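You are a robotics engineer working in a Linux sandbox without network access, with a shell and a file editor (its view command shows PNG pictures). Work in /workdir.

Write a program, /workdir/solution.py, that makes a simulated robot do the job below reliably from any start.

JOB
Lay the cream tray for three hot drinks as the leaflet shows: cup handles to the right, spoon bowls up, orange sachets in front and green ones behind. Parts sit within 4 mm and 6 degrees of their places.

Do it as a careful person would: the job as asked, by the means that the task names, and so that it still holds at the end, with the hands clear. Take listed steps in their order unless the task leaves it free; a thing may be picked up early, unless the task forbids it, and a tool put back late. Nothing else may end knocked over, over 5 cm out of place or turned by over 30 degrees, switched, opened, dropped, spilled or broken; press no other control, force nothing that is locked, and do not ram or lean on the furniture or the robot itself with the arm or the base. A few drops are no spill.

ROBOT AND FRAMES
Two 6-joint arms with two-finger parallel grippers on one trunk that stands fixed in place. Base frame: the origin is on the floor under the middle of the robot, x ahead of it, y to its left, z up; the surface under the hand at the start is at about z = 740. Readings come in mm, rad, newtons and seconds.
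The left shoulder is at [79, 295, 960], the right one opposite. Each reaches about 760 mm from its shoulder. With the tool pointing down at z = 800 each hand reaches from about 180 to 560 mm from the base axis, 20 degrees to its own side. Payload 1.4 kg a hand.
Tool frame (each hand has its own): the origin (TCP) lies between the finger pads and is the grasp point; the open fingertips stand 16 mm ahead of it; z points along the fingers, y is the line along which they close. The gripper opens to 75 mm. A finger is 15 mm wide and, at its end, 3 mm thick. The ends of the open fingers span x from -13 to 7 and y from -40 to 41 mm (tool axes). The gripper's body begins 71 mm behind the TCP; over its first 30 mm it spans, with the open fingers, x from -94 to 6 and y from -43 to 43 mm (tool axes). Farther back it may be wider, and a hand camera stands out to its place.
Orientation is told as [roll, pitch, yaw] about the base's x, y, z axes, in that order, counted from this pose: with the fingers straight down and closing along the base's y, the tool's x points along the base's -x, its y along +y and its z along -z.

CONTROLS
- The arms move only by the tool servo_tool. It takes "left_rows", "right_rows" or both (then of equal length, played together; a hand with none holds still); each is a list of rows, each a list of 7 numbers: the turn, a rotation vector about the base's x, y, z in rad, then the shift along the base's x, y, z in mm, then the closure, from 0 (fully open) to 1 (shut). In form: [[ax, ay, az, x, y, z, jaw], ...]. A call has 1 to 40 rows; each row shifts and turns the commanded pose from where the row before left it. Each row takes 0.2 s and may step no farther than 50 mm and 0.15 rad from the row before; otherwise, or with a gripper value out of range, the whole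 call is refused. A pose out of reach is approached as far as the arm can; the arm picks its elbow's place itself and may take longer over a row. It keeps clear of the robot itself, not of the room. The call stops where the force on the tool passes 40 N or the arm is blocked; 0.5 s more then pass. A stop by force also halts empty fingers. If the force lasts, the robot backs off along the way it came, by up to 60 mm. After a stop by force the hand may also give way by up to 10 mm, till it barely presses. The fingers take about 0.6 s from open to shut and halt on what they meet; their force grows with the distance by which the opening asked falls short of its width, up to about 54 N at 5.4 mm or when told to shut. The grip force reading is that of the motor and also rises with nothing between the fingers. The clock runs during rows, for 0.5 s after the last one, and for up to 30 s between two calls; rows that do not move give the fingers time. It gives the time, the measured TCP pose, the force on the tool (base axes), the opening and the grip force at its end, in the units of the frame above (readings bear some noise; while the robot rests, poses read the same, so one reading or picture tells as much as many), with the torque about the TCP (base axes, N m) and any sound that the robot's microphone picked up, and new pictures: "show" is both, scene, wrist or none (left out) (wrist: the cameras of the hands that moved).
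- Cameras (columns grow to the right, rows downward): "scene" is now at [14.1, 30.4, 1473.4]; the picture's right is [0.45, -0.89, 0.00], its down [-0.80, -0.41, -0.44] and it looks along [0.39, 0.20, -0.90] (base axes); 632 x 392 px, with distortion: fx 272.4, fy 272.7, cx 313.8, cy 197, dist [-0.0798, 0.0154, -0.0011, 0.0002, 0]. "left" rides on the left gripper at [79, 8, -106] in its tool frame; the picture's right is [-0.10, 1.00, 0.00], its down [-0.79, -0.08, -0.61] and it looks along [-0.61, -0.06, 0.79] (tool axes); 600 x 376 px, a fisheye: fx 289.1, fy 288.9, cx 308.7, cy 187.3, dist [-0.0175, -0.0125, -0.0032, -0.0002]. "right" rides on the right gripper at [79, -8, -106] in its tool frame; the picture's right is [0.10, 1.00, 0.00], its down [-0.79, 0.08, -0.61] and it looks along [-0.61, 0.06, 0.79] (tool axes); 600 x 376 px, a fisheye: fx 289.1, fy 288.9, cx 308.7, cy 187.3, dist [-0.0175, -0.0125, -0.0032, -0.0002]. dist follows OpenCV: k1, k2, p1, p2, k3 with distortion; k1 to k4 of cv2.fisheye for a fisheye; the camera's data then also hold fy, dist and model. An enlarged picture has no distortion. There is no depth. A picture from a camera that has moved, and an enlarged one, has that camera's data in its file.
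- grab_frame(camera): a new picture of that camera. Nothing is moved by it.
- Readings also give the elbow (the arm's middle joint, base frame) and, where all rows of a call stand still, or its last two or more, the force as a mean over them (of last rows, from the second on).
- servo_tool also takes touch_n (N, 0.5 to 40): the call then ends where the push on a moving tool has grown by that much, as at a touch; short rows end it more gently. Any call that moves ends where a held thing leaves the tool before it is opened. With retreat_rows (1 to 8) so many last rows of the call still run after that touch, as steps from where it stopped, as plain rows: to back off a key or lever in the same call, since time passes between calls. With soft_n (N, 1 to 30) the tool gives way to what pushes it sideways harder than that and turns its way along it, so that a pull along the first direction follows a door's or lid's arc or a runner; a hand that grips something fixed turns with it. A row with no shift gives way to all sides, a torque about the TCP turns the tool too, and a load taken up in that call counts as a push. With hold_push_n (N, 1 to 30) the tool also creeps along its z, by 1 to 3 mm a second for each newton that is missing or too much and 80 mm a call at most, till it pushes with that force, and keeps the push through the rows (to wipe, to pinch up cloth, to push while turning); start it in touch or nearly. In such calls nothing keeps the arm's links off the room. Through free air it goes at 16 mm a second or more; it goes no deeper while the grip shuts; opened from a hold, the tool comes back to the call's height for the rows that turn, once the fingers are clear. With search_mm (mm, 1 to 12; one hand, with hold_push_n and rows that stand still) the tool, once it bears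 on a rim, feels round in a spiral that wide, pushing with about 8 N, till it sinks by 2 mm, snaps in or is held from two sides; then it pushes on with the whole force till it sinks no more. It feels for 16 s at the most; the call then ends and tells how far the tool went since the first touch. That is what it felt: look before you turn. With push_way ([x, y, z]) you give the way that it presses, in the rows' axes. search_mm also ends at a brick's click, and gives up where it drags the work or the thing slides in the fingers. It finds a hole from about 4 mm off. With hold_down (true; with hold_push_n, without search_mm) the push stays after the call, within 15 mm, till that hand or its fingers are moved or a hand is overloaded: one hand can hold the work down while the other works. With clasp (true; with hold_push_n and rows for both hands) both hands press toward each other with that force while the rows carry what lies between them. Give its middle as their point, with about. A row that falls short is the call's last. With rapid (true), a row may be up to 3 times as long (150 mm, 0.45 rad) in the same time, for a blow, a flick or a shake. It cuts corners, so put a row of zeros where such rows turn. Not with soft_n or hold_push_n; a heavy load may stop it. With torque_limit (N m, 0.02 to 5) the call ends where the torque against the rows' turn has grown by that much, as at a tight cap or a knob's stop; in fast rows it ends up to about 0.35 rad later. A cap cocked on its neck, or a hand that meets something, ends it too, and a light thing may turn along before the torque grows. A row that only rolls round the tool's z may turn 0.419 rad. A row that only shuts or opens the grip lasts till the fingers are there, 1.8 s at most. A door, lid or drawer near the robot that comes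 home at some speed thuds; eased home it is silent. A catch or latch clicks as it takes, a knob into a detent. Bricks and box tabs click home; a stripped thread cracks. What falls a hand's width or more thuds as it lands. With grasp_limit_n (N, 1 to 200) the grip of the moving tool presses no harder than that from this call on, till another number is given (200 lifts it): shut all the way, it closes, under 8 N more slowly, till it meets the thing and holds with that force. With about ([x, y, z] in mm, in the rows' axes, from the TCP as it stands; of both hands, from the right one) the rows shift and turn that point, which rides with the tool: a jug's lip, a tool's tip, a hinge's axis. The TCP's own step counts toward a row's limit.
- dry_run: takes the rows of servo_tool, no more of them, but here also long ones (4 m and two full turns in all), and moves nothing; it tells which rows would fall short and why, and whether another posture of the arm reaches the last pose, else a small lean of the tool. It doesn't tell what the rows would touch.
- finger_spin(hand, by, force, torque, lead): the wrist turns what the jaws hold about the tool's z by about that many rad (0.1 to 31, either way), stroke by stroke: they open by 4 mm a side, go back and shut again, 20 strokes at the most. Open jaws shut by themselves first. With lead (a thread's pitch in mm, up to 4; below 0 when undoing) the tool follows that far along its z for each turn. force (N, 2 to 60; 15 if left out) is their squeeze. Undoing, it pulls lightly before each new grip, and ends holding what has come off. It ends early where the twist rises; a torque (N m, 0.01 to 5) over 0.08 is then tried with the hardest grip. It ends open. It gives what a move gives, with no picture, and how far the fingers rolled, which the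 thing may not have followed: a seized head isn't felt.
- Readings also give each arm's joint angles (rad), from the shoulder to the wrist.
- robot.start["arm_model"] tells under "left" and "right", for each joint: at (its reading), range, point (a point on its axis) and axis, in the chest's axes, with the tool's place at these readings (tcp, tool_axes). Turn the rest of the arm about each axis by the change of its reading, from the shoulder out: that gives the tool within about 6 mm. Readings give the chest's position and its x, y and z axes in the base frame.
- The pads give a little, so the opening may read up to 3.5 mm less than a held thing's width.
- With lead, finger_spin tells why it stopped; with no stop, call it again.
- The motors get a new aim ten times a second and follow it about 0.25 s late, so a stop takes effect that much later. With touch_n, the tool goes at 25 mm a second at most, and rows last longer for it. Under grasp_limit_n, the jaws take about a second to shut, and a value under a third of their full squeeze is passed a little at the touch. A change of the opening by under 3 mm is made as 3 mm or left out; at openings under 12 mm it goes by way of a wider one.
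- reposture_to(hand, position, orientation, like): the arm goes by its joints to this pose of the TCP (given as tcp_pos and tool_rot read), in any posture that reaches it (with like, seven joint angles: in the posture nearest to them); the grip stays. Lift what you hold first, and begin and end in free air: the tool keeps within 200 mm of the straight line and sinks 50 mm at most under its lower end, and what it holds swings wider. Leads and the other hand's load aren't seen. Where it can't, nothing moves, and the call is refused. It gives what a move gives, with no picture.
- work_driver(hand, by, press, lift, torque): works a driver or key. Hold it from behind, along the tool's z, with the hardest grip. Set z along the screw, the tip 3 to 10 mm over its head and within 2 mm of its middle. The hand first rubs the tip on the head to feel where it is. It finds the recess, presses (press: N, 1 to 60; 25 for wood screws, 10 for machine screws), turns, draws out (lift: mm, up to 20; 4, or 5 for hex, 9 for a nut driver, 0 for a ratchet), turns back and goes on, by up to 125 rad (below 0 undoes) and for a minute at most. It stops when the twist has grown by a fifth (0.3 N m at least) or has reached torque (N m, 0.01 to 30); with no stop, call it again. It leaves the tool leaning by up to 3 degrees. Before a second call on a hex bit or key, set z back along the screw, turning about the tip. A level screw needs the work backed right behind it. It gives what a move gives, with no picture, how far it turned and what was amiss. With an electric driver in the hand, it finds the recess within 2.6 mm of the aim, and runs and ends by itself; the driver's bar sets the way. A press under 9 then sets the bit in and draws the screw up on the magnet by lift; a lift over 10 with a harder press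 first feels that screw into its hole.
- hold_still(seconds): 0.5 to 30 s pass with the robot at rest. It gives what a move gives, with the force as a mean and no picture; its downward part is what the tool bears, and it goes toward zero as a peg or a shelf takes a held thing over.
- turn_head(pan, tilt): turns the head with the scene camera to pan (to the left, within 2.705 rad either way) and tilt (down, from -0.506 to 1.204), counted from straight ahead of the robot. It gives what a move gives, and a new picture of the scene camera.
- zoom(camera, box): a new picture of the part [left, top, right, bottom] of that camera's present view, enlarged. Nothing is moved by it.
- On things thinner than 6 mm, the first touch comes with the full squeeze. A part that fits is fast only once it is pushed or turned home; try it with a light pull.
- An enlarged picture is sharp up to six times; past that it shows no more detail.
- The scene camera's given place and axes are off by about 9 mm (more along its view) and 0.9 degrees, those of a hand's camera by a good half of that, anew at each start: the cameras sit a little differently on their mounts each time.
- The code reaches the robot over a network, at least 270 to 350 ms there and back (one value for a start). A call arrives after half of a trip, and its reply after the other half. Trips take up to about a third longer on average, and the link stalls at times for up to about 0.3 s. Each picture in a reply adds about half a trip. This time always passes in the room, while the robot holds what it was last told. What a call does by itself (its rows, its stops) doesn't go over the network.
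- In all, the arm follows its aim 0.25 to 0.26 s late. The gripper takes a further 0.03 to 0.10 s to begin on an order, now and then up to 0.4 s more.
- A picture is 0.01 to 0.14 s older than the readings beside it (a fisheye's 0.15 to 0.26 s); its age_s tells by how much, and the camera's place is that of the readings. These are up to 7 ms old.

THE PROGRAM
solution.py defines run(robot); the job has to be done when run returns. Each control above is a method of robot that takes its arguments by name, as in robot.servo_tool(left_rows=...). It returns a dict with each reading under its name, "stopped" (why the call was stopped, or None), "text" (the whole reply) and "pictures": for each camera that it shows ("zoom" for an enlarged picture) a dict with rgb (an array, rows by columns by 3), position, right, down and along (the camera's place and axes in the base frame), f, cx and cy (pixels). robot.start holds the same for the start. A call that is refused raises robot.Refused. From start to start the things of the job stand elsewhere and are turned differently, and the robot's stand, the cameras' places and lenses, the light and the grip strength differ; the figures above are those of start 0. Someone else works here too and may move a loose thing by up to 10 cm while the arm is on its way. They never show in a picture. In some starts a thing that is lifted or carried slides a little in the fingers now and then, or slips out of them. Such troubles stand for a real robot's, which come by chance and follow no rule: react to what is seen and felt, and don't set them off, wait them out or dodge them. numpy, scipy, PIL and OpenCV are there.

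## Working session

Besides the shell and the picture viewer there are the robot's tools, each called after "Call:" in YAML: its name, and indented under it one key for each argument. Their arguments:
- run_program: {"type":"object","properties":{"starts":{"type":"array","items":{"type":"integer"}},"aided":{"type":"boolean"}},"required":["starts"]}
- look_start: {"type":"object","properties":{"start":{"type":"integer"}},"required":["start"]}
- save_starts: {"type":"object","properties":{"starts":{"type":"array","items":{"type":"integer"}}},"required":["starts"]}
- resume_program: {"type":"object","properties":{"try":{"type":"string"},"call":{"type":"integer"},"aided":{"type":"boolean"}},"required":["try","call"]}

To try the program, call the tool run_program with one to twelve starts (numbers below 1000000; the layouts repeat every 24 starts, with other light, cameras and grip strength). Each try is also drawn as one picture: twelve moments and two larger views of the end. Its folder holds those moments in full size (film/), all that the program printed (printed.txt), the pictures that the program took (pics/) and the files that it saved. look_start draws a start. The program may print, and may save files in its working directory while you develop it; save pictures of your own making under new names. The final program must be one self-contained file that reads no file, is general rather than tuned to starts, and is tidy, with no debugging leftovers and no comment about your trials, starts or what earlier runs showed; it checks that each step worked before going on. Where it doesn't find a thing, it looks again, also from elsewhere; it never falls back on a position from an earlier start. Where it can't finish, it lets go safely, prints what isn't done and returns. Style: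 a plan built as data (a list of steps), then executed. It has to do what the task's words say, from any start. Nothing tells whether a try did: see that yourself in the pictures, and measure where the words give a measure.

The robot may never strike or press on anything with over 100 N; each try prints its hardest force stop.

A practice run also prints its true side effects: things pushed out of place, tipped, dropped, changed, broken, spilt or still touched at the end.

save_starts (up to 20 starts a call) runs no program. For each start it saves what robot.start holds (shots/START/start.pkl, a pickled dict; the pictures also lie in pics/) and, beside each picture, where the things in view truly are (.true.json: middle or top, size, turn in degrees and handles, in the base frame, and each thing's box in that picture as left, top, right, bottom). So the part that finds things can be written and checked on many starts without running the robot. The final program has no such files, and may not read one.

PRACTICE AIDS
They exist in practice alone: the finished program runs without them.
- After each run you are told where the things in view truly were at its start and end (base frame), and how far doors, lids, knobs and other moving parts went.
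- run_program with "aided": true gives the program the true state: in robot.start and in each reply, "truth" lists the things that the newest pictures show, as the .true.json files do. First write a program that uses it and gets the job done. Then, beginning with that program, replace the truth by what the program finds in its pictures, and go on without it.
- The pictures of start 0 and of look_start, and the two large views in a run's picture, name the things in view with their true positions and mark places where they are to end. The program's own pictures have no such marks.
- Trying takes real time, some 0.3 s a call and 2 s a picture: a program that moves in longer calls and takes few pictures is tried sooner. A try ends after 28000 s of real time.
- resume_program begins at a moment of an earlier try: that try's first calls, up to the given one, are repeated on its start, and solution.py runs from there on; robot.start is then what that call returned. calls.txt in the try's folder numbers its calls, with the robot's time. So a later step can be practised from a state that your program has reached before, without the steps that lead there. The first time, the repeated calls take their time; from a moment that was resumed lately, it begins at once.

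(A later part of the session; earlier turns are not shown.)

```bash
cd /workdir; cat src/c_view.py; cat dev/ss.py; cat dev/ed.py; cat dev/build.sh
```

```text
# ------------------------------------------------------------------ pictures and edge fitting

class View:
    """One picture with its lens, the pose of its camera, and the arm that carries the camera, if one does."""

    def __init__(self, picture, camera=None, arm=None):
        self.rgb = np.asarray(picture["rgb"], np.float32)
        self.height, self.width = self.rgb.shape[:2]
        axes = np.array([picture["right"], picture["down"], picture["along"]], float).T
        self.pose = pose(picture["position"], Rotation.from_matrix(axes).as_matrix()) if camera is None else camera
        self.arm, self.gradients = arm, {}
        self.focal = np.array([picture["f"], picture.get("fy", picture["f"])], float)
        self.centre = np.array([picture["cx"], picture["cy"]], float) - 0.5
        self.fisheye = picture.get("model") == "fisheye"
        self.dist = np.asarray(picture.get("dist", np.zeros(5)), float)

    def project(self, P):
        """Camera coordinates to pixels; what lies out of the lens's field gets far-off pixels."""
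        k, xy, z = self.dist, P[..., :2], P[..., 2:]
        if self.fisheye:
            r = np.maximum(np.hypot(xy[..., :1], xy[..., 1:]), 1e-9)
            t = np.minimum(np.arctan2(r, z), 1.5)
            t2 = t * t
            xy = xy / r * t * (1 + t2 * (k[0] + t2 * (k[1] + t2 * (k[2] + t2 * k[3]))))
        else:
            xy = xy / np.maximum(z, 1.0)
        if k.any() and not self.fisheye:
            r2 = np.minimum((xy * xy).sum(-1, keepdims=True), 3.0)
            x, y = xy[..., :1], xy[..., 1:]
            skew = np.concatenate([2 * k[2] * x * y + k[3] * (r2 + 2 * x * x),
                                   k[2] * (r2 + 2 * y * y) + 2 * k[3] * x * y], -1)
            xy = xy * (1 + r2 * (k[0] + r2 * k[1])) + skew
        return xy * self.focal + self.centre

    def pixels(self, points):
        return self.project(apply(inverse(self.pose), points))

    def rays(self, pixels):
        """Pixels to unit directions in camera coordinates."""
        pixels = np.asarray(pixels, float)
        guess = (pixels - self.centre) / self.focal
        for _ in range(12):
            r = np.maximum(np.linalg.norm(guess, axis=-1, keepdims=True), 1e-9)
            d = (np.concatenate([guess / r * np.sin(r), np.cos(r)], -1) if self.fisheye
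                 else np.concatenate([guess, np.ones_like(r)], -1))
            guess = guess + (pixels - self.project(100 * d)) / self.focal
        return unit(d)

    def sample(self, pixels, image=None):
        uv = np.asarray(pixels, np.float32)
        flat = uv.reshape(-1, 2)
        padded = np.pad(flat, ((0, -len(flat) % 256), (0, 0))).reshape(-1, 256, 2)
        out = cv2.remap(self.rgb if image is None else image, padded, None, cv2.INTER_LINEAR,
                        borderMode=cv2.BORDER_REPLICATE)
        return out.reshape(-1, *out.shape[2:])[:len(flat)].reshape(*uv.shape[:-1], *out.shape[2:])

    def gradient(self, kind, blur):
        """For each pixel the way in which an edge of this kind would face outward; its length tends to 1."""
        if (kind, blur) not in self.gradients:
            image = cv2.GaussianBlur(self.rgb, (0, 0), blur) + 10
            light = image.sum(-1, keepdims=True)
            if kind in (ANY, WHITE):
                planes = np.log(image) / 2
            elif kind in (DARK, BLACK, BRIGHT):
                planes = np.log(light) / (-2 if kind == BRIGHT else 2)
            else:
                planes = -(image @ HUES[kind])[..., None] / light
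            g = np.stack(np.gradient(planes, axis=(1, 0)), -1) * 3 * blur
            length = np.linalg.norm(g, axis=-1, keepdims=True)
            strongest = length.argmax(2)[:, :, None]
            self.gradients[kind, blur] = np.take_along_axis(g / (0.05 + length), strongest, 2)[:, :, 0].astype(np.float32)
        return self.gradients[kind, blur]

    def shows(self, pixels, border=3):
        u, v = pixels[..., 0], pixels[..., 1]
        inside = (u >= border) & (u < self.width - border) & (v >= border) & (v < self.height - border)
        return inside & (np.hypot(u - self.centre[0], v - self.centre[1]) < self.focal[0]) if self.fisheye else inside


# What changes across an edge, from its inner to its outer side: anything, the brightness, or the thing's colour.
ANY, DARK, BRIGHT, WHITE, BLACK, RED, GREEN, BLUE, YELLOW, ORANGE, PURPLE = range(11)
COLOURS = {"white": WHITE, "black": BLACK, "red": RED, "green": GREEN, "blue": BLUE, "yellow": YELLOW,
           "orange": ORANGE, "purple": PURPLE}
HUES = np.array([[0, 0, 0]] * 5 + [[1, -.5, -.5], [-.35, 1, -.65], [-.9, -.1, 1], [.75, .25, -1], [1, -.15, -.85],
                                   [.15, -1, .85]], np.float32)


def colour_share(rgb, kind):
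    """The share of these samples, which are scaled so that white is about 1, that show the colour."""
    light = rgb.mean(-1)
    chroma = (rgb - light[..., None]) / (3 * light[..., None] + 0.15)
    strength = np.linalg.norm(chroma, axis=-1)
    if kind == WHITE:
        return np.mean((strength < 0.06) & (light > 0.2), -1)
    if kind == BLACK:
        return np.mean((strength < 0.06) & (light < 0.33), -1)
    return np.mean((strength > 0.05) & (chroma @ unit(HUES[kind]) > 0.85 * strength), -1)


@dataclass
class Edges:
    """Points on a model's edges, with their tangents, outward directions, kinds and weights."""
    at: np.ndarray
    along: np.ndarray
    out: np.ndarray
    kind: np.ndarray
    weight: np.ndarray

    @staticmethod
    def of(at, along, out, kind, weight=1.0):
        n = len(at)
        return Edges(at, np.broadcast_to(along, (n, 3)), np.broadcast_to(out, (n, 3)),
                     np.broadcast_to(kind, n), np.broadcast_to(weight, n).astype(float))

    @staticmethod
    def join(parts):
        return Edges(*(np.concatenate([getattr(p, name) for p in parts]) for name in Edges.__annotations__))

    def __len__(self):
        return len(self.at)

    def __getitem__(self, chosen):
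        return Edges(*(getattr(self, name)[chosen] for name in Edges.__annotations__))

    def thinned(self, count):
        return self[np.linspace(0, len(self) - 1, min(count, len(self))).astype(int)]

    def moved(self, T):
        R = T[:3, :3].T
        return Edges(apply(T, self.at), self.along @ R, self.out @ R, self.kind, self.weight)


def edge_pixels(view, edges):
    """Pixels and outward unit normals of edges given in the base frame."""
    uv = view.pixels(edges.at)
    tangent = unit(view.pixels(edges.at + 0.3 * edges.along) - uv)
    normal = tangent[:, ::-1] * [1, -1]
    side = ((view.pixels(edges.at + 0.3 * edges.out) - uv) * normal).sum(1)
    return uv, normal * np.where(side < 0, -1, 1)[:, None]


def edge_strength(inner, outer, kind):
    """How well the colours (edges, samples, 3) on the two sides suit each kind of edge; 0.1 is a plain one."""
    light_in, light_out = inner.sum(-1) + 30, outer.sum(-1) + 30
    hue, kind = HUES[kind][:, None], kind[:, None]
    tint = (inner * hue).sum(-1) / light_in - (outer * hue).sum(-1) / light_out
    rise = (light_out - light_in) / (light_in + light_out)
    change = np.abs(outer - inner).sum(-1) / (light_in + light_out)
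    return np.select([(kind == ANY) | (kind == WHITE), (kind == DARK) | (kind == BLACK), kind == BRIGHT],
                     [change, rise, -rise], tint + 0.2 * change)


def find_edges(view, uv, normal, kind, reach):
    """Offset along each normal of the likeliest edge within reach (pixels), and its strength."""
    step = 0.5
    count = int(np.ceil(reach / step)) + 3
    offsets = np.arange(-count, count + 1) * step
    line = uv[:, None] + offsets[:, None] * normal[:, None]
    across = normal[:, None, ::-1] * [1, -1]
    profile = sum(view.sample(line + s * across) for s in (-1.5, -.5, .5, 1.5)) / 4
    strength = edge_strength(profile[:, :-4], profile[:, 4:], kind)
    slope = np.linalg.norm(profile[:, 4:] - profile[:, :-4], axis=-1)
    offsets = offsets[2:-2]
    peak = (slope[:, 1:-1] >= slope[:, :-2]) & (slope[:, 1:-1] > slope[:, 2:])
    merit = np.sqrt(np.maximum(strength[:, 1:-1], 0)) * peak * np.exp(-0.5 * (offsets[1:-1] / reach) ** 2)
    best = merit.argmax(1) + 1
    rows = np.arange(len(uv))
    a, b, c = slope[rows, best - 1], slope[rows, best], slope[rows, best + 1]
    fine = np.clip(0.5 * (a - c) / np.minimum(a - 2 * b + c, -1e-6), -.5, .5)
    return offsets[best] + fine * step, np.where(merit.max(1) > 0, strength[rows, best], 0)


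def edge_merit(view, uv, normal, kind, blur):
    """How well edges would suit the picture at the pixels (edges, trials, 2): a change across and none along."""
    merit = np.zeros(uv.shape[:2])
    for k in np.unique(kind):
        g, n = view.sample(uv[kind == k], view.gradient(k, blur)), normal[kind == k, None]
        across = g[..., 0] * n[..., 0] + g[..., 1] * n[..., 1]
        along = g[..., 0] * n[..., 1] - g[..., 1] * n[..., 0]
        merit[kind == k] = (np.abs(across) if k in (ANY, WHITE) else across) - 0.8 * np.abs(along)
    return merit


def best_shift(view, edges, reach):
    """The shift in the picture, within reach (pixels), that brings the edges best onto the picture's."""
    if len(edges) < 8:
        return np.zeros(2)
    edges = edges.thinned(200)
    uv, normal = edge_pixels(view, edges)
    axis = np.arange(-reach, reach + 0.1, 1.5)
    shifts = np.stack(np.meshgrid(axis, axis), -1).reshape(-1, 2)
    at = uv[:, None] + shifts
    merit = edges.weight @ (edge_merit(view, at, normal, edges.kind, 1.2) * view.shows(at, 0))
    return shifts[(merit * (1 - 0.15 * (shifts ** 2).sum(1) / reach ** 2)).argmax()]


@dataclass(eq=False)
class Fit:
    x: np.ndarray
    covariance: np.ndarray
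    tally: dict

    def seen(self, thing):
        """How many edge points of the thing should be in view."""
        return self.tally[thing][1]

    def support(self, thing):
        """The share of them that the pictures bear out."""
        return self.tally[thing][0] / max(self.seen(thing), 10)


NEAR, WIDE, VERY_WIDE = (4, 2.5, 1.5), (9, 6, 4, 2.5, 1.5), (14, 12, 9, 6, 4, 2.5, 1.5)


def fit_edges(pairs, outline, assume, prior, reaches, start=None):
    """Find the parameters for which the things' outlines lie on the edges in the views.

    `pairs` are (view, thing); `outline(view, thing)` gives the visible edges in the thing's frame; `assume(x)` sets
    the poses of views and things for parameters x, whose prior has zero mean and this covariance.
    """
    stiffness = np.linalg.inv(prior)
    x = np.zeros(len(prior)) if start is None else np.array(start, float)
    for reach in reaches:
        probes = []
        for step in 0.01 * np.eye(len(x)):
            assume(x + step)
            probes.append([inverse(view.pose) @ thing.pose for view, thing in pairs])
        assume(x)
        rows, gaps, weights, owners = [np.zeros((0, len(x)))], [[]], [[]], [[]]
        for i, (view, thing) in enumerate(pairs):
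            edges = outline(view, thing)
            if len(edges):
                uv, normal = edge_pixels(view, edges.moved(thing.pose))
                gap, strength = find_edges(view, uv, normal, edges.kind, reach)
                moved = view.project(apply(np.array([probe[i] for probe in probes]), edges.at))
                rows.append(((moved - uv) * normal).sum(-1).T / 0.01)
                gaps.append(gap)
                weights.append(edges.weight * np.clip((strength - 0.012) / 0.05, 0, 1))
                owners.append(np.full(len(edges), i))
        J, gap, weight, owner = np.vstack(rows), *map(np.concatenate, (gaps, weights, owners))
        dx = np.zeros(len(x))
        for scale in reach * np.array([1, .7, .5, .35, .35]):
            w = weight / (1 + ((gap - J @ dx) / scale) ** 2) ** 2 / (1.0 + 0.25 * reach) ** 2
            information = J.T @ (J * w[:, None]) + stiffness
            dx = np.linalg.solve(information, J.T @ (w * gap) - stiffness @ x)
        x = x + dx
    assume(x)
    good = (np.abs(gap - J @ dx) < 1.2) & (weight > 0.12)
    tally = {thing: np.zeros(2) for _, thing in pairs}
    for i, (_, thing) in enumerate(pairs):
        tally[thing] += good[owner == i].sum(), (owner == i).sum()
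    return Fit(x, np.linalg.inv(information), tally)

import sys,glob,re,numpy as np
# spoon story: per move: route, then for the moved spoon: placed(yaw err mine) / measured mine / true
N=np.array([[91.3,148.7,0],[62.8,132.2,-120],[62.8,165.2,120]]);E=[]
w=lambda a,p=360:(a+p/2)%p-p/2
for r in sorted(glob.glob('/workdir/runs/'+sys.argv[1])):
    out=[];cur=None
    for l in open(r+'/log.txt'):
        f=l.split()
        if l.startswith('route'): out.append(f"\n  {f[1][0]}{f[-3][0]}{f[-4]}{'S'*(f[-2]!='True')}{'H'*(f[-1]=='True')}") if f[1] in('spoon','holder') else 0;cur=None
        if l.startswith('  lead'): out.append(f'lead{float(f[1]):+.0f}')
        if l.startswith('TROUBLE'): out.append('<'+l[8:70].strip()+'>')
        if (l.startswith('placed') or l.startswith('measure')) and ('spoon' in l or 'holder' in l):
            m=np.array(l.split('mine')[1].split()[:5],float);t=np.array(l.split('TRUE')[1].split(),float) if 'TRUE' in l else m*np.nan
            if 'holder' in l:
                if l[0]=='m': out.append(f"H{w(m[3],120):+.0f}/{w(t[3],120):+.0f}")
                continue
            k=np.linalg.norm(N[:,:2]-m[:2],axis=1).argmin()
            if np.linalg.norm(N[k,:2]-m[:2])>15: continue
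            if np.linalg.norm(t[:2]-m[:2])>8: t=t*np.nan
            if l[0]=='p': cur=k;out.append(f"{'BRL'[k]}:{w(m[3]-N[k,2]):+.0f}")
            else:
                E.append((k,w(m[3]-t[3]),m[4]-t[4],*(m[:2]-t[:2])))
                if k==cur or len(sys.argv)>2: out.append(f"{'brl'[k]}[{np.linalg.norm(m[:2]-N[k,:2]):.1f}/{np.linalg.norm(t[:2]-N[k,:2]):.1f} y{w(m[3]-N[k,2]):+.0f}/{w(t[3]-N[k,2]):+.0f} t{m[4]:.0f}/{t[4]:.0f}]")
    print(r.split('_')[-1],*out)
E=np.array(E)
for k in range(3): e=E[E[:,0]==k][:,1:];print('BRL'[k],len(e),np.nanmean(e,0).round(1),np.nanstd(e,0).round(1))
def sub(p,*pairs):
    p='/workdir/'+p;s=open(p).read()
    for a,b in pairs:
        assert s.count(a)==1,(p,a,s.count(a));s=s.replace(a,b)
    open(p,'w').write(s)
def cut(p,a,b,new):
    p='/workdir/'+p;s=open(p).read();i=s.index(a);j=s.index(b,i) if b else len(s);open(p,'w').write(s[:i]+new+s[j:])
#!/bin/bash
# build.sh runfile 'python prelude'
cd /workdir; (cat src/*.py dev/tail.py; echo "$2"; cat dev/$1) > solution.py; python3 -m py_compile solution.py && python3 -m pyflakes solution.py 2>/dev/null | grep -v redefinition | head
```

```bash
cd /workdir; python3 dev/ss.py '032_start128' | cut -c1-220 | head -90; cat dev/t2.py dev/t4.py
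```

```text
start128 
  hl2.6 H+1/+1 
  sr15.8H B:-0 H-1/+0 b[2.5/1.8 y-1/-1 t3/3] 
  sl2.4 B:+1 H-2/-1 b[2.4/1.7 y-0/+1 t2/3] 
  sr15.7H R:+0 H+2/-1 r[1.1/3.0 y+2/+1 t1/0] 
  sr27.2H L:+1 H+3/+3 l[2.2/2.9 y-1/+2 t1/0] <Trouble('the yellow jar slipped from the right hand') call 977> H+3/+3
B 5 [-0.7 -0.2  0.4  0.2] [2.6 0.6 0.4 0.5]
R 3 [1.5 0.5 1.3 0.7] [0.9 0.2 0.3 0.1]
L 2 [-2.1  0.8  1.1 -0.1] [1.1 0.1 0.3 0. ]
exec(open('/workdir/dev/lib.py').read())
def world(s):
    F=FakeScene(s);W=World(F,[Arm(F,'left'),Arm(F,'right')]);things,cam=pickle.load(open(f'/workdir/dev/cache/w{s}.pkl','rb'))
    W.scene=View(F.L['scene'],cam);SH={type(x).__name__:x for x in (TRAY,BOX,FULL_BOX,STAND,LEAFLET,SACHET,SPOON,HOLDER,JAR,LID,SAUCER,CUP)}
    for n,sh,c,T in things: t=Thing(n,SH[sh],c);t.put(T,(.8,.8,.5,.5,.5,1));W.things.append(t)
    W.tray=W.things[0];W.balance(W.scene);tr=F.truth[0];W.TT=W.tray.pose@inverse(upright(*tr['centre'][:2],749,tr['yaw']+90))
    if os.environ.get('TRUE'):
        M=inverse(W.TT)
        for t in W.things: t.pose=M@t.pose
    for t in W.things:
        if t.shape.flat: t.put(t.pose,(.8,.8,.2,.5,.5,1),get(W,'box' if t.shape is SACHET else 'stand'))
    return W
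def load(path,s=0):
    D=pickle.load(open(glob.glob(f'/workdir/runs/{path}')[0],'rb'));F=FakeScene(s);W=World(F,[Arm(F,'left'),Arm(F,'right')]);W.scene=View(F.L['scene'],D['scene'])
    SH={type(x).__name__:x for x in (TRAY,BOX,FULL_BOX,STAND,LEAFLET,SACHET,SPOON,HOLDER,JAR,LID,SAUCER,CUP)}
    W.things=[Thing(n,SH[sh],c,T,C) for n,sh,c,T,C in D['things']];W.tray=W.things[0]
    for t,k in sorted(zip(W.things,D.get('supports',[])),key=lambda e:e[1] or 0):
        if k is not None: T=t.pose;t.support=W.things[k];t.pose=T
    W.whites={None:D['whites'][None]}
    for a,(e,C,q) in zip(W.arms,D['arms']): a.errors,a.covariance,a.q=e,C,q;a.reading=a.chain.tool(q);a.update()
    return W
def get(W,n): return [t for t in W.things if n in t.name][0]
def true_pose(W,n,sh):
    x=[x for x in W.robot.truth if n in x['name']][0];return W.TT@upright(*x['centre'],x['yaw']+(90 if sh is HOLDER else 0))@shift(*-sh.middle-(12*X if sh is CUP else 0))
if __name__=='__main__':
    ims=[]
    W=world(4);t=get(W,'box');v=W.close_up(t);ims.append(draw(W,v,[t],1.4,crop=(t.middle,250)));ims.append(draw(W,v,[x for x in W.things if 'sachet' in x.name],1.4,crop=(t.middle,250)))
    t=get(W,'stand');v=W.close_up(t);ims.append(draw(W,v,[t]+[x for x in W.things if 'spoon' in x.name],1.5,crop=(t.middle+[0,0,30],250)))
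    W=world(11);t=get(W,'red saucer');t.pose=true_pose(W,'red saucer',SAUCER);v=W.close_up(t);ims.append(draw(W,v,[t],1.7,crop=(t.middle,250)))
    t=get(W,'holder');t.pose=true_pose(W,'holder',HOLDER);v=W.close_up(t);ims.append(draw(W,v,[t],2,crop=(t.middle,250)))
    W=world(17);t=get(W,'holder');v=W.close_up(t);ims.append(draw(W,v,[t],2,crop=(t.middle,250)))
    grid(ims,3)
exec(open('/workdir/dev/t2.py').read().split("if __na"+"me__")[0])
class Refused(Exception): pass
def job(s,W=None):
    W=W or world(s);W.robot.Refused=Refused;J=Job(W.robot,make_plan());J.world,J.arms,J.hands=W,W.arms,Hands(W);return J
```

```bash
cd /workdir; python3 dev/ss.py '032_start1*' | cut -c1-260; cat dev/lib.py
```

```text
start103 <Trouble('the orange sachet slipped from the left hand') call 2> <again Trouble('the orange sachet cannot be found') call 384 at> <again Trouble('the orange sachet cannot be found') call 387 at> <again Trouble('the orange sachet cannot be found') call
start104 
  hl2.7 <Trouble('the holder slipped from the left hand') call 561 carr> 
  hl2.8 H+0/+1 
  sr15.8H B:-0 H-1/+0 b[2.9/2.8 y+0/-1 t3/3] 
  sl2.4 B:-2 H-0/+0 b[2.9/2.8 y-2/-2 t3/3] 
  sr15.8H R:+2 H-1/+0 r[1.2/2.2 y+1/+2 t0/0] 
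  sr26.0SH L:-90 H+4/+0 l[2.1/3.0 y-86/-90 t0/0] 
  sl0.9 lead-5 L:-4 H+1/+0 l[2.4/1.8 y-2/-3 t1/0] 
  sl3.9 B:-2 H-2/-3 b[0.2/0.8 y-2/+0 t1/2] <Trouble('the left hand did not get the yellow lid') call 1239> <Trouble('the yellow lid is not where it should be') call 1250> <Trouble('the left hand did not get the yellow lid') call 1275> <Trouble('the yellow lid 
start109 
  hl1.9 H-0/-1 
  sr39.4H B:+0 H+2/+2 b[4.8/4.4 y+2/-1 t4/6] 
  sl12.2 lead-2 B:-4 H+2/+2 b[5.4/4.3 y-1/-2 t4/6] 
  sl13.3 lead-2 B:+0 H+2/+1 b[5.6/4.3 y+0/+0 t4/5] 
  sl14.8 lead-2 B:-2 H+1/+1 b[5.1/4.3 y-1/+1 t4/5] 
  sr15.9H R:+0 H+0/+0 r[1.9/3.6 y-1/+1 t1/0] 
  sr24.5H L:-1 H-0/+2 l[1.4/2.5 y-3/+1 t1/1] 
  sl23.1 B:+2 H-1/+1 b[6.2/4.3 y+0/+0 t4/5] 
  sl26.1 B:-1 H-1/+1 b[6.2/5.3 y-2/-1 t4/5] H+0/+1 
  sl12.0 R:+1 H-1/+0 r[1.5/2.2 y-1/+0 t2/2] 
  sl26.6 B:-2 H-1/+0 b[6.1/5.3 y-1/-1 t4/5] 
  sl18.3 B:-1 H+0/+0 b[5.6/5.3 y+1/+0 t3/5] H+1/+0
start110 
  hl4.1 H+1/+1 
  sr31.1H B:-1 H+1/+0 b[1.4/1.8 y-0/-1 t1/0] 
  sr14.4H R:+0 H-0/-1 r[1.6/4.0 y+0/+0 t0/0] 
  sr26.8H L:+1 H+2/+1 l[1.6/1.4 y-1/+0 t2/2] 
  sl49.7 lead-2 B:-3 H+1/+0 b[0.4/1.8 y-1/-3 t1/0] <Trouble('the green cup is not where it should be') call 1404 c> H+1/+0
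start118 
  hl3.2 H+2/+2 
  sr15.1H lead-3 B:-1 H+0/-1 b[2.8/2.8 y+0/+3 t2/2] 
  sr14.9H R:-0 H+0/-1 r[1.1/2.8 y+0/+1 t1/1] 
  sr20.2H L:-1 H+1/+1 l[1.8/2.0 y-1/+0 t1/0] 
  sl1.1 R:+2 H+4/+3 r[1.0/0.8 y+3/+1 t2/3] 
  sl5.2 lead-4 B:+0 H+4/+3 b[1.4/0.4 y+2/+0 t0/0] H+4/+3
start121 
  hl4.8 H+0/+0 
  sr33.8SH B:-149 H+1/+1 b[0.5/0.8 y-149/-151 t0/0] 
  sl9.1 B:-3 H+1/+0 b[2.8/3.2 y-2/-3 t2/2] 
  sr15.2H R:+1 H+1/+0 r[0.5/2.2 y+2/+1 t1/2] 
  sr25.9SH L:-88 H+1/+0 l[1.0/1.2 y-88/-89 t0/0] 
  sl20.3 B:+1 H+2/+2 b[1.3/1.5 y+1/+1 t1/1] 
  sl1.0 lead-2 L:-2 H-2/-3 l[1.3/2.2 y-2/-2 t0/0] <Trouble('the yellow lid is not where it should be') call 1242> H-2/-3
start124 
  hl5.6 H-2/-2 
  sr29.2H lead+2 B:-2 H-4/-5 b[3.1/2.8 y-6/-3 t1/0] 
  sr15.4H lead+4 R:-1 H-3/-4 r[1.4/1.8 y-1/-1 t1/2] 
  sr25.8SH lead+3 L:-62 H-4/-4 l[1.5/0.3 y-62/-63 t0/0] 
  sl0.9 lead+4 L:-4 H-6/-6 l[4.5/4.2 y-2/-3 t2/2] 
  sl3.5 lead+6 L:-7 H-8/-8 l[5.0/5.7 y-5/-8 t1/2] 
  sl3.6 lead+8 L:-6 H-6/-7 l[4.7/5.0 y-4/-7 t2/2] 
  sl6.6 lead+6 L:-6 H-7/-8 l[5.2/5.0 y-4/-7 t2/2] 
  sl9.6 lead+7 L:-6 H-6/-7 l[2.2/2.3 y-4/-7 t2/3] 
  sl14.4 lead+6 L:-7 H-6/-7 l[2.1/2.8 y-4/-7 t0/0] 
  sl16.0 lead+6 L:-7 H-7/-8 l[5.1/5.0 y-4/-7 t2/2] 
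  sl19.2 lead+7 L:-7 H-7/-8 l[3.5/3.6 y-5/-6 t0/0] 
  sl21.6 lead+7 L:-8 H-6/-7 l[2.1/2.2 y-6/-8 t0/0] 
  sl10.3 lead+6 B:-4 H-7/-7 b[2.0/2.1 y-2/-4 t0/0] H-7/-7 
  sl25.0 lead+7 L:-6 H-5/-4 l[2.9/3.0 y-4/-10 t2/2] H-4/-4 
  sl3.2 lead+4 R:+1 H+0/+1 r[1.2/1.2 y+1/+1 t0/1] <again Trouble('there is no way to bring the spoon to its place> <again Trouble('there is no way to bring the spoon to its place> 
  sl24.2 L:-2 H+0/-1 l[4.7/3.6 y+1/-3 t2/2]
start127 
  hl4.1 H+0/+1 
  sl15.2S B:+29 H+1/+1 b[1.4/2.7 y+28/+29 t1/2] 
  sl0.2 B:+0 H+0/+1 b[4.6/3.3 y-1/+1 t4/4] 
  sl0.9 B:-2 H+1/+1 b[1.1/0.9 y-2/-1 t0/0] 
  sr18.0H R:+2 H+1/+1 r[1.7/0.1 y+1/+3 t1/1] 
  sl10.6 L:-1 H+2/+2 l[1.3/3.3 y-0/+0 t1/0] 
  sl3.7 lead-2 R:+0 H+2/+2 r[0.7/1.1 y+1/+1 t0/0] <again Trouble('there is no way to bring the yellow lid to its> <again Trouble('there is no way to bring the yellow lid to its> <again Trouble('there is no way to bring the yellow lid to its>
start128 
  hl2.6 H+1/+1 
  sr15.8H B:-0 H-1/+0 b[2.5/1.8 y-1/-1 t3/3] 
  sl2.4 B:+1 H-2/-1 b[2.4/1.7 y-0/+1 t2/3] 
  sr15.7H R:+0 H+2/-1 r[1.1/3.0 y+2/+1 t1/0] 
  sr27.2H L:+1 H+3/+3 l[2.2/2.9 y-1/+2 t1/0] <Trouble('the yellow jar slipped from the right hand') call 977> H+3/+3
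start133 
  hl1.9 H+1/+1 
  sr29.9H B:-4 H+1/+1 b[5.8/5.3 y-1/-1 t4/6] 
  sl12.6 B:+1 H-1/-2 b[5.5/4.4 y-0/+2 t4/5] 
  sl15.0 B:-1 H-2/-2 b[6.3/5.3 y-1/-2 t4/6] 
  sl15.9 lead+2 B:-1 H-1/-1 b[5.6/5.3 y-1/-1 t4/5] 
  sr15.2H R:+0 H-0/-1 r[1.0/2.2 y+1/+0 t1/1] 
  sr20.3H L:-1 H-2/-2 l[2.3/3.3 y-1/+0 t1/0] H-2/-2 
  sl22.9 lead+2 B:-6 H-2/-3 b[5.6/5.3 y-4/-2 t4/6] 
  sl26.5 lead+2 B:-2 H-0/-1 b[6.0/4.5 y-1/-2 t4/5] 
  sl27.6 B:-3 H+3/+0 b[6.2/5.5 y+1/-2 t4/6] 
  sl29.8 lead-3 B:-1 H+3/-1 b[6.0/5.3 y+2/+0 t5/6] 
  sl32.1 lead-3 B:-3 H-0/-1 b[6.0/5.3 y-3/-4 t4/5] 
  sl8.6 R:+1 H+1/-1 r[0.8/2.2 y+2/+0 t2/2] 
  sl7.5 L:-4 H-2/+0 l[1.8/2.5 y-5/-6 t0/0]
start136 
  hl3.5 H+5/+6 
  hl0.0 H-0/-1 
  sr15.5H B:-2 H-6/-6 b[3.9/4.8 y-5/+0 t0/0] 
  sr15.8H lead+6 R:-4 H-6/-6 r[2.5/2.8 y-5/-6 t2/3] 
  sr26.0H lead+6 L:-2 H-5/-5 l[0.6/0.3 y-2/-2 t2/2] <Trouble('the blue saucer is not where it should be') call 981> H-6/-5
start139 
  hl8.7 H-0/-1 
  sr22.2H B:-2 H-2/-3 b[2.1/2.6 y-5/-2 t0/0] 
  sr17.4H lead+2 R:+1 H-2/-3 r[1.5/0.6 y+1/+0 t1/2] 
  sr26.2SH lead+2 L:-30 H-2/-3 l[1.2/3.2 y-29/-32 t0/0] 
  sl15.6 lead+2 B:+1 H-2/-3 b[3.5/2.4 y+0/+1 t3/4] 
  sl5.7 lead+2 L:-3 H-5/-7 l[2.3/5.1 y-2/-4 t0/0] 
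  sl7.9 lead+5 L:-5 H-6/-7 l[2.6/4.4 y-3/-5 t0/0] 
  sl10.5 lead+6 L:-5 H-5/-6 l[1.6/2.7 y-3/-5 t0/0] H-4/-6 H-5/-6
B 93 [-1.  -0.4 -0.4  0.3] [2.8 0.8 0.9 0.5]
R 71 [2.4 0.1 0.7 0.5] [2.9 0.7 0.9 0.6]
L 60 [ 1.4  0.3  0.1 -0.6] [2.5 0.8 1.3 0.7]
import pickle,glob,os,sys,time
os.environ.setdefault('OMP_NUM_THREADS','1');os.environ.setdefault('OPENBLAS_NUM_THREADS','1')
for f in sorted(glob.glob('/workdir/src/*.py')): exec(compile(open(f).read(),f,'exec'))
exec(open('/workdir/dev/fake.py').read())
np.set_printoptions(precision=2,suppress=True,linewidth=170)
def draw(W,view,things,s=1.0,gamma=.7,crop=None):
    im=cv2.resize((255*(view.rgb[...,::-1]/255)**gamma).astype(np.uint8),None,fx=s,fy=s,interpolation=cv2.INTER_CUBIC)
    for t in things:
        e=W.outline(view,t)
        if len(e)==0: continue
        uv,n=edge_pixels(view,e.moved(t.pose));gap,st=find_edges(view,uv,n,e.kind,1.5)
        for u,g,k in zip(uv,gap,st): cv2.circle(im,tuple(np.round(((u+.5)*s-.5)*16).astype(int)),16,(255,0,255) if abs(g)<1 and k>.02 else (0,255,255),-1,cv2.LINE_AA,4)
    if crop is not None:
        c=(view.pixels(crop[0])*s).astype(int);r=crop[1];im=np.pad(im,((r,r),(r,r),(0,0)));c=np.clip(c,0,[im.shape[1]-2*r,im.shape[0]-2*r]);im=im[c[1]:c[1]+2*r,c[0]:c[0]+2*r]
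    return im
def grid(ims,cols,out='/workdir/m.png'):
    H=max(i.shape[0] for i in ims);W=max(i.shape[1] for i in ims)
    M=np.zeros((H*((len(ims)+cols-1)//cols),W*cols,3),np.uint8)
    for k,i in enumerate(ims): M[k//cols*H:k//cols*H+i.shape[0],k%cols*W:k%cols*W+i.shape[1]]=i
    cv2.imwrite(out,M)
import json
def pic(path):
    d=json.load(open(path[:-4]+'.json'));d['rgb']=cv2.imread(path)[...,::-1];return d
```

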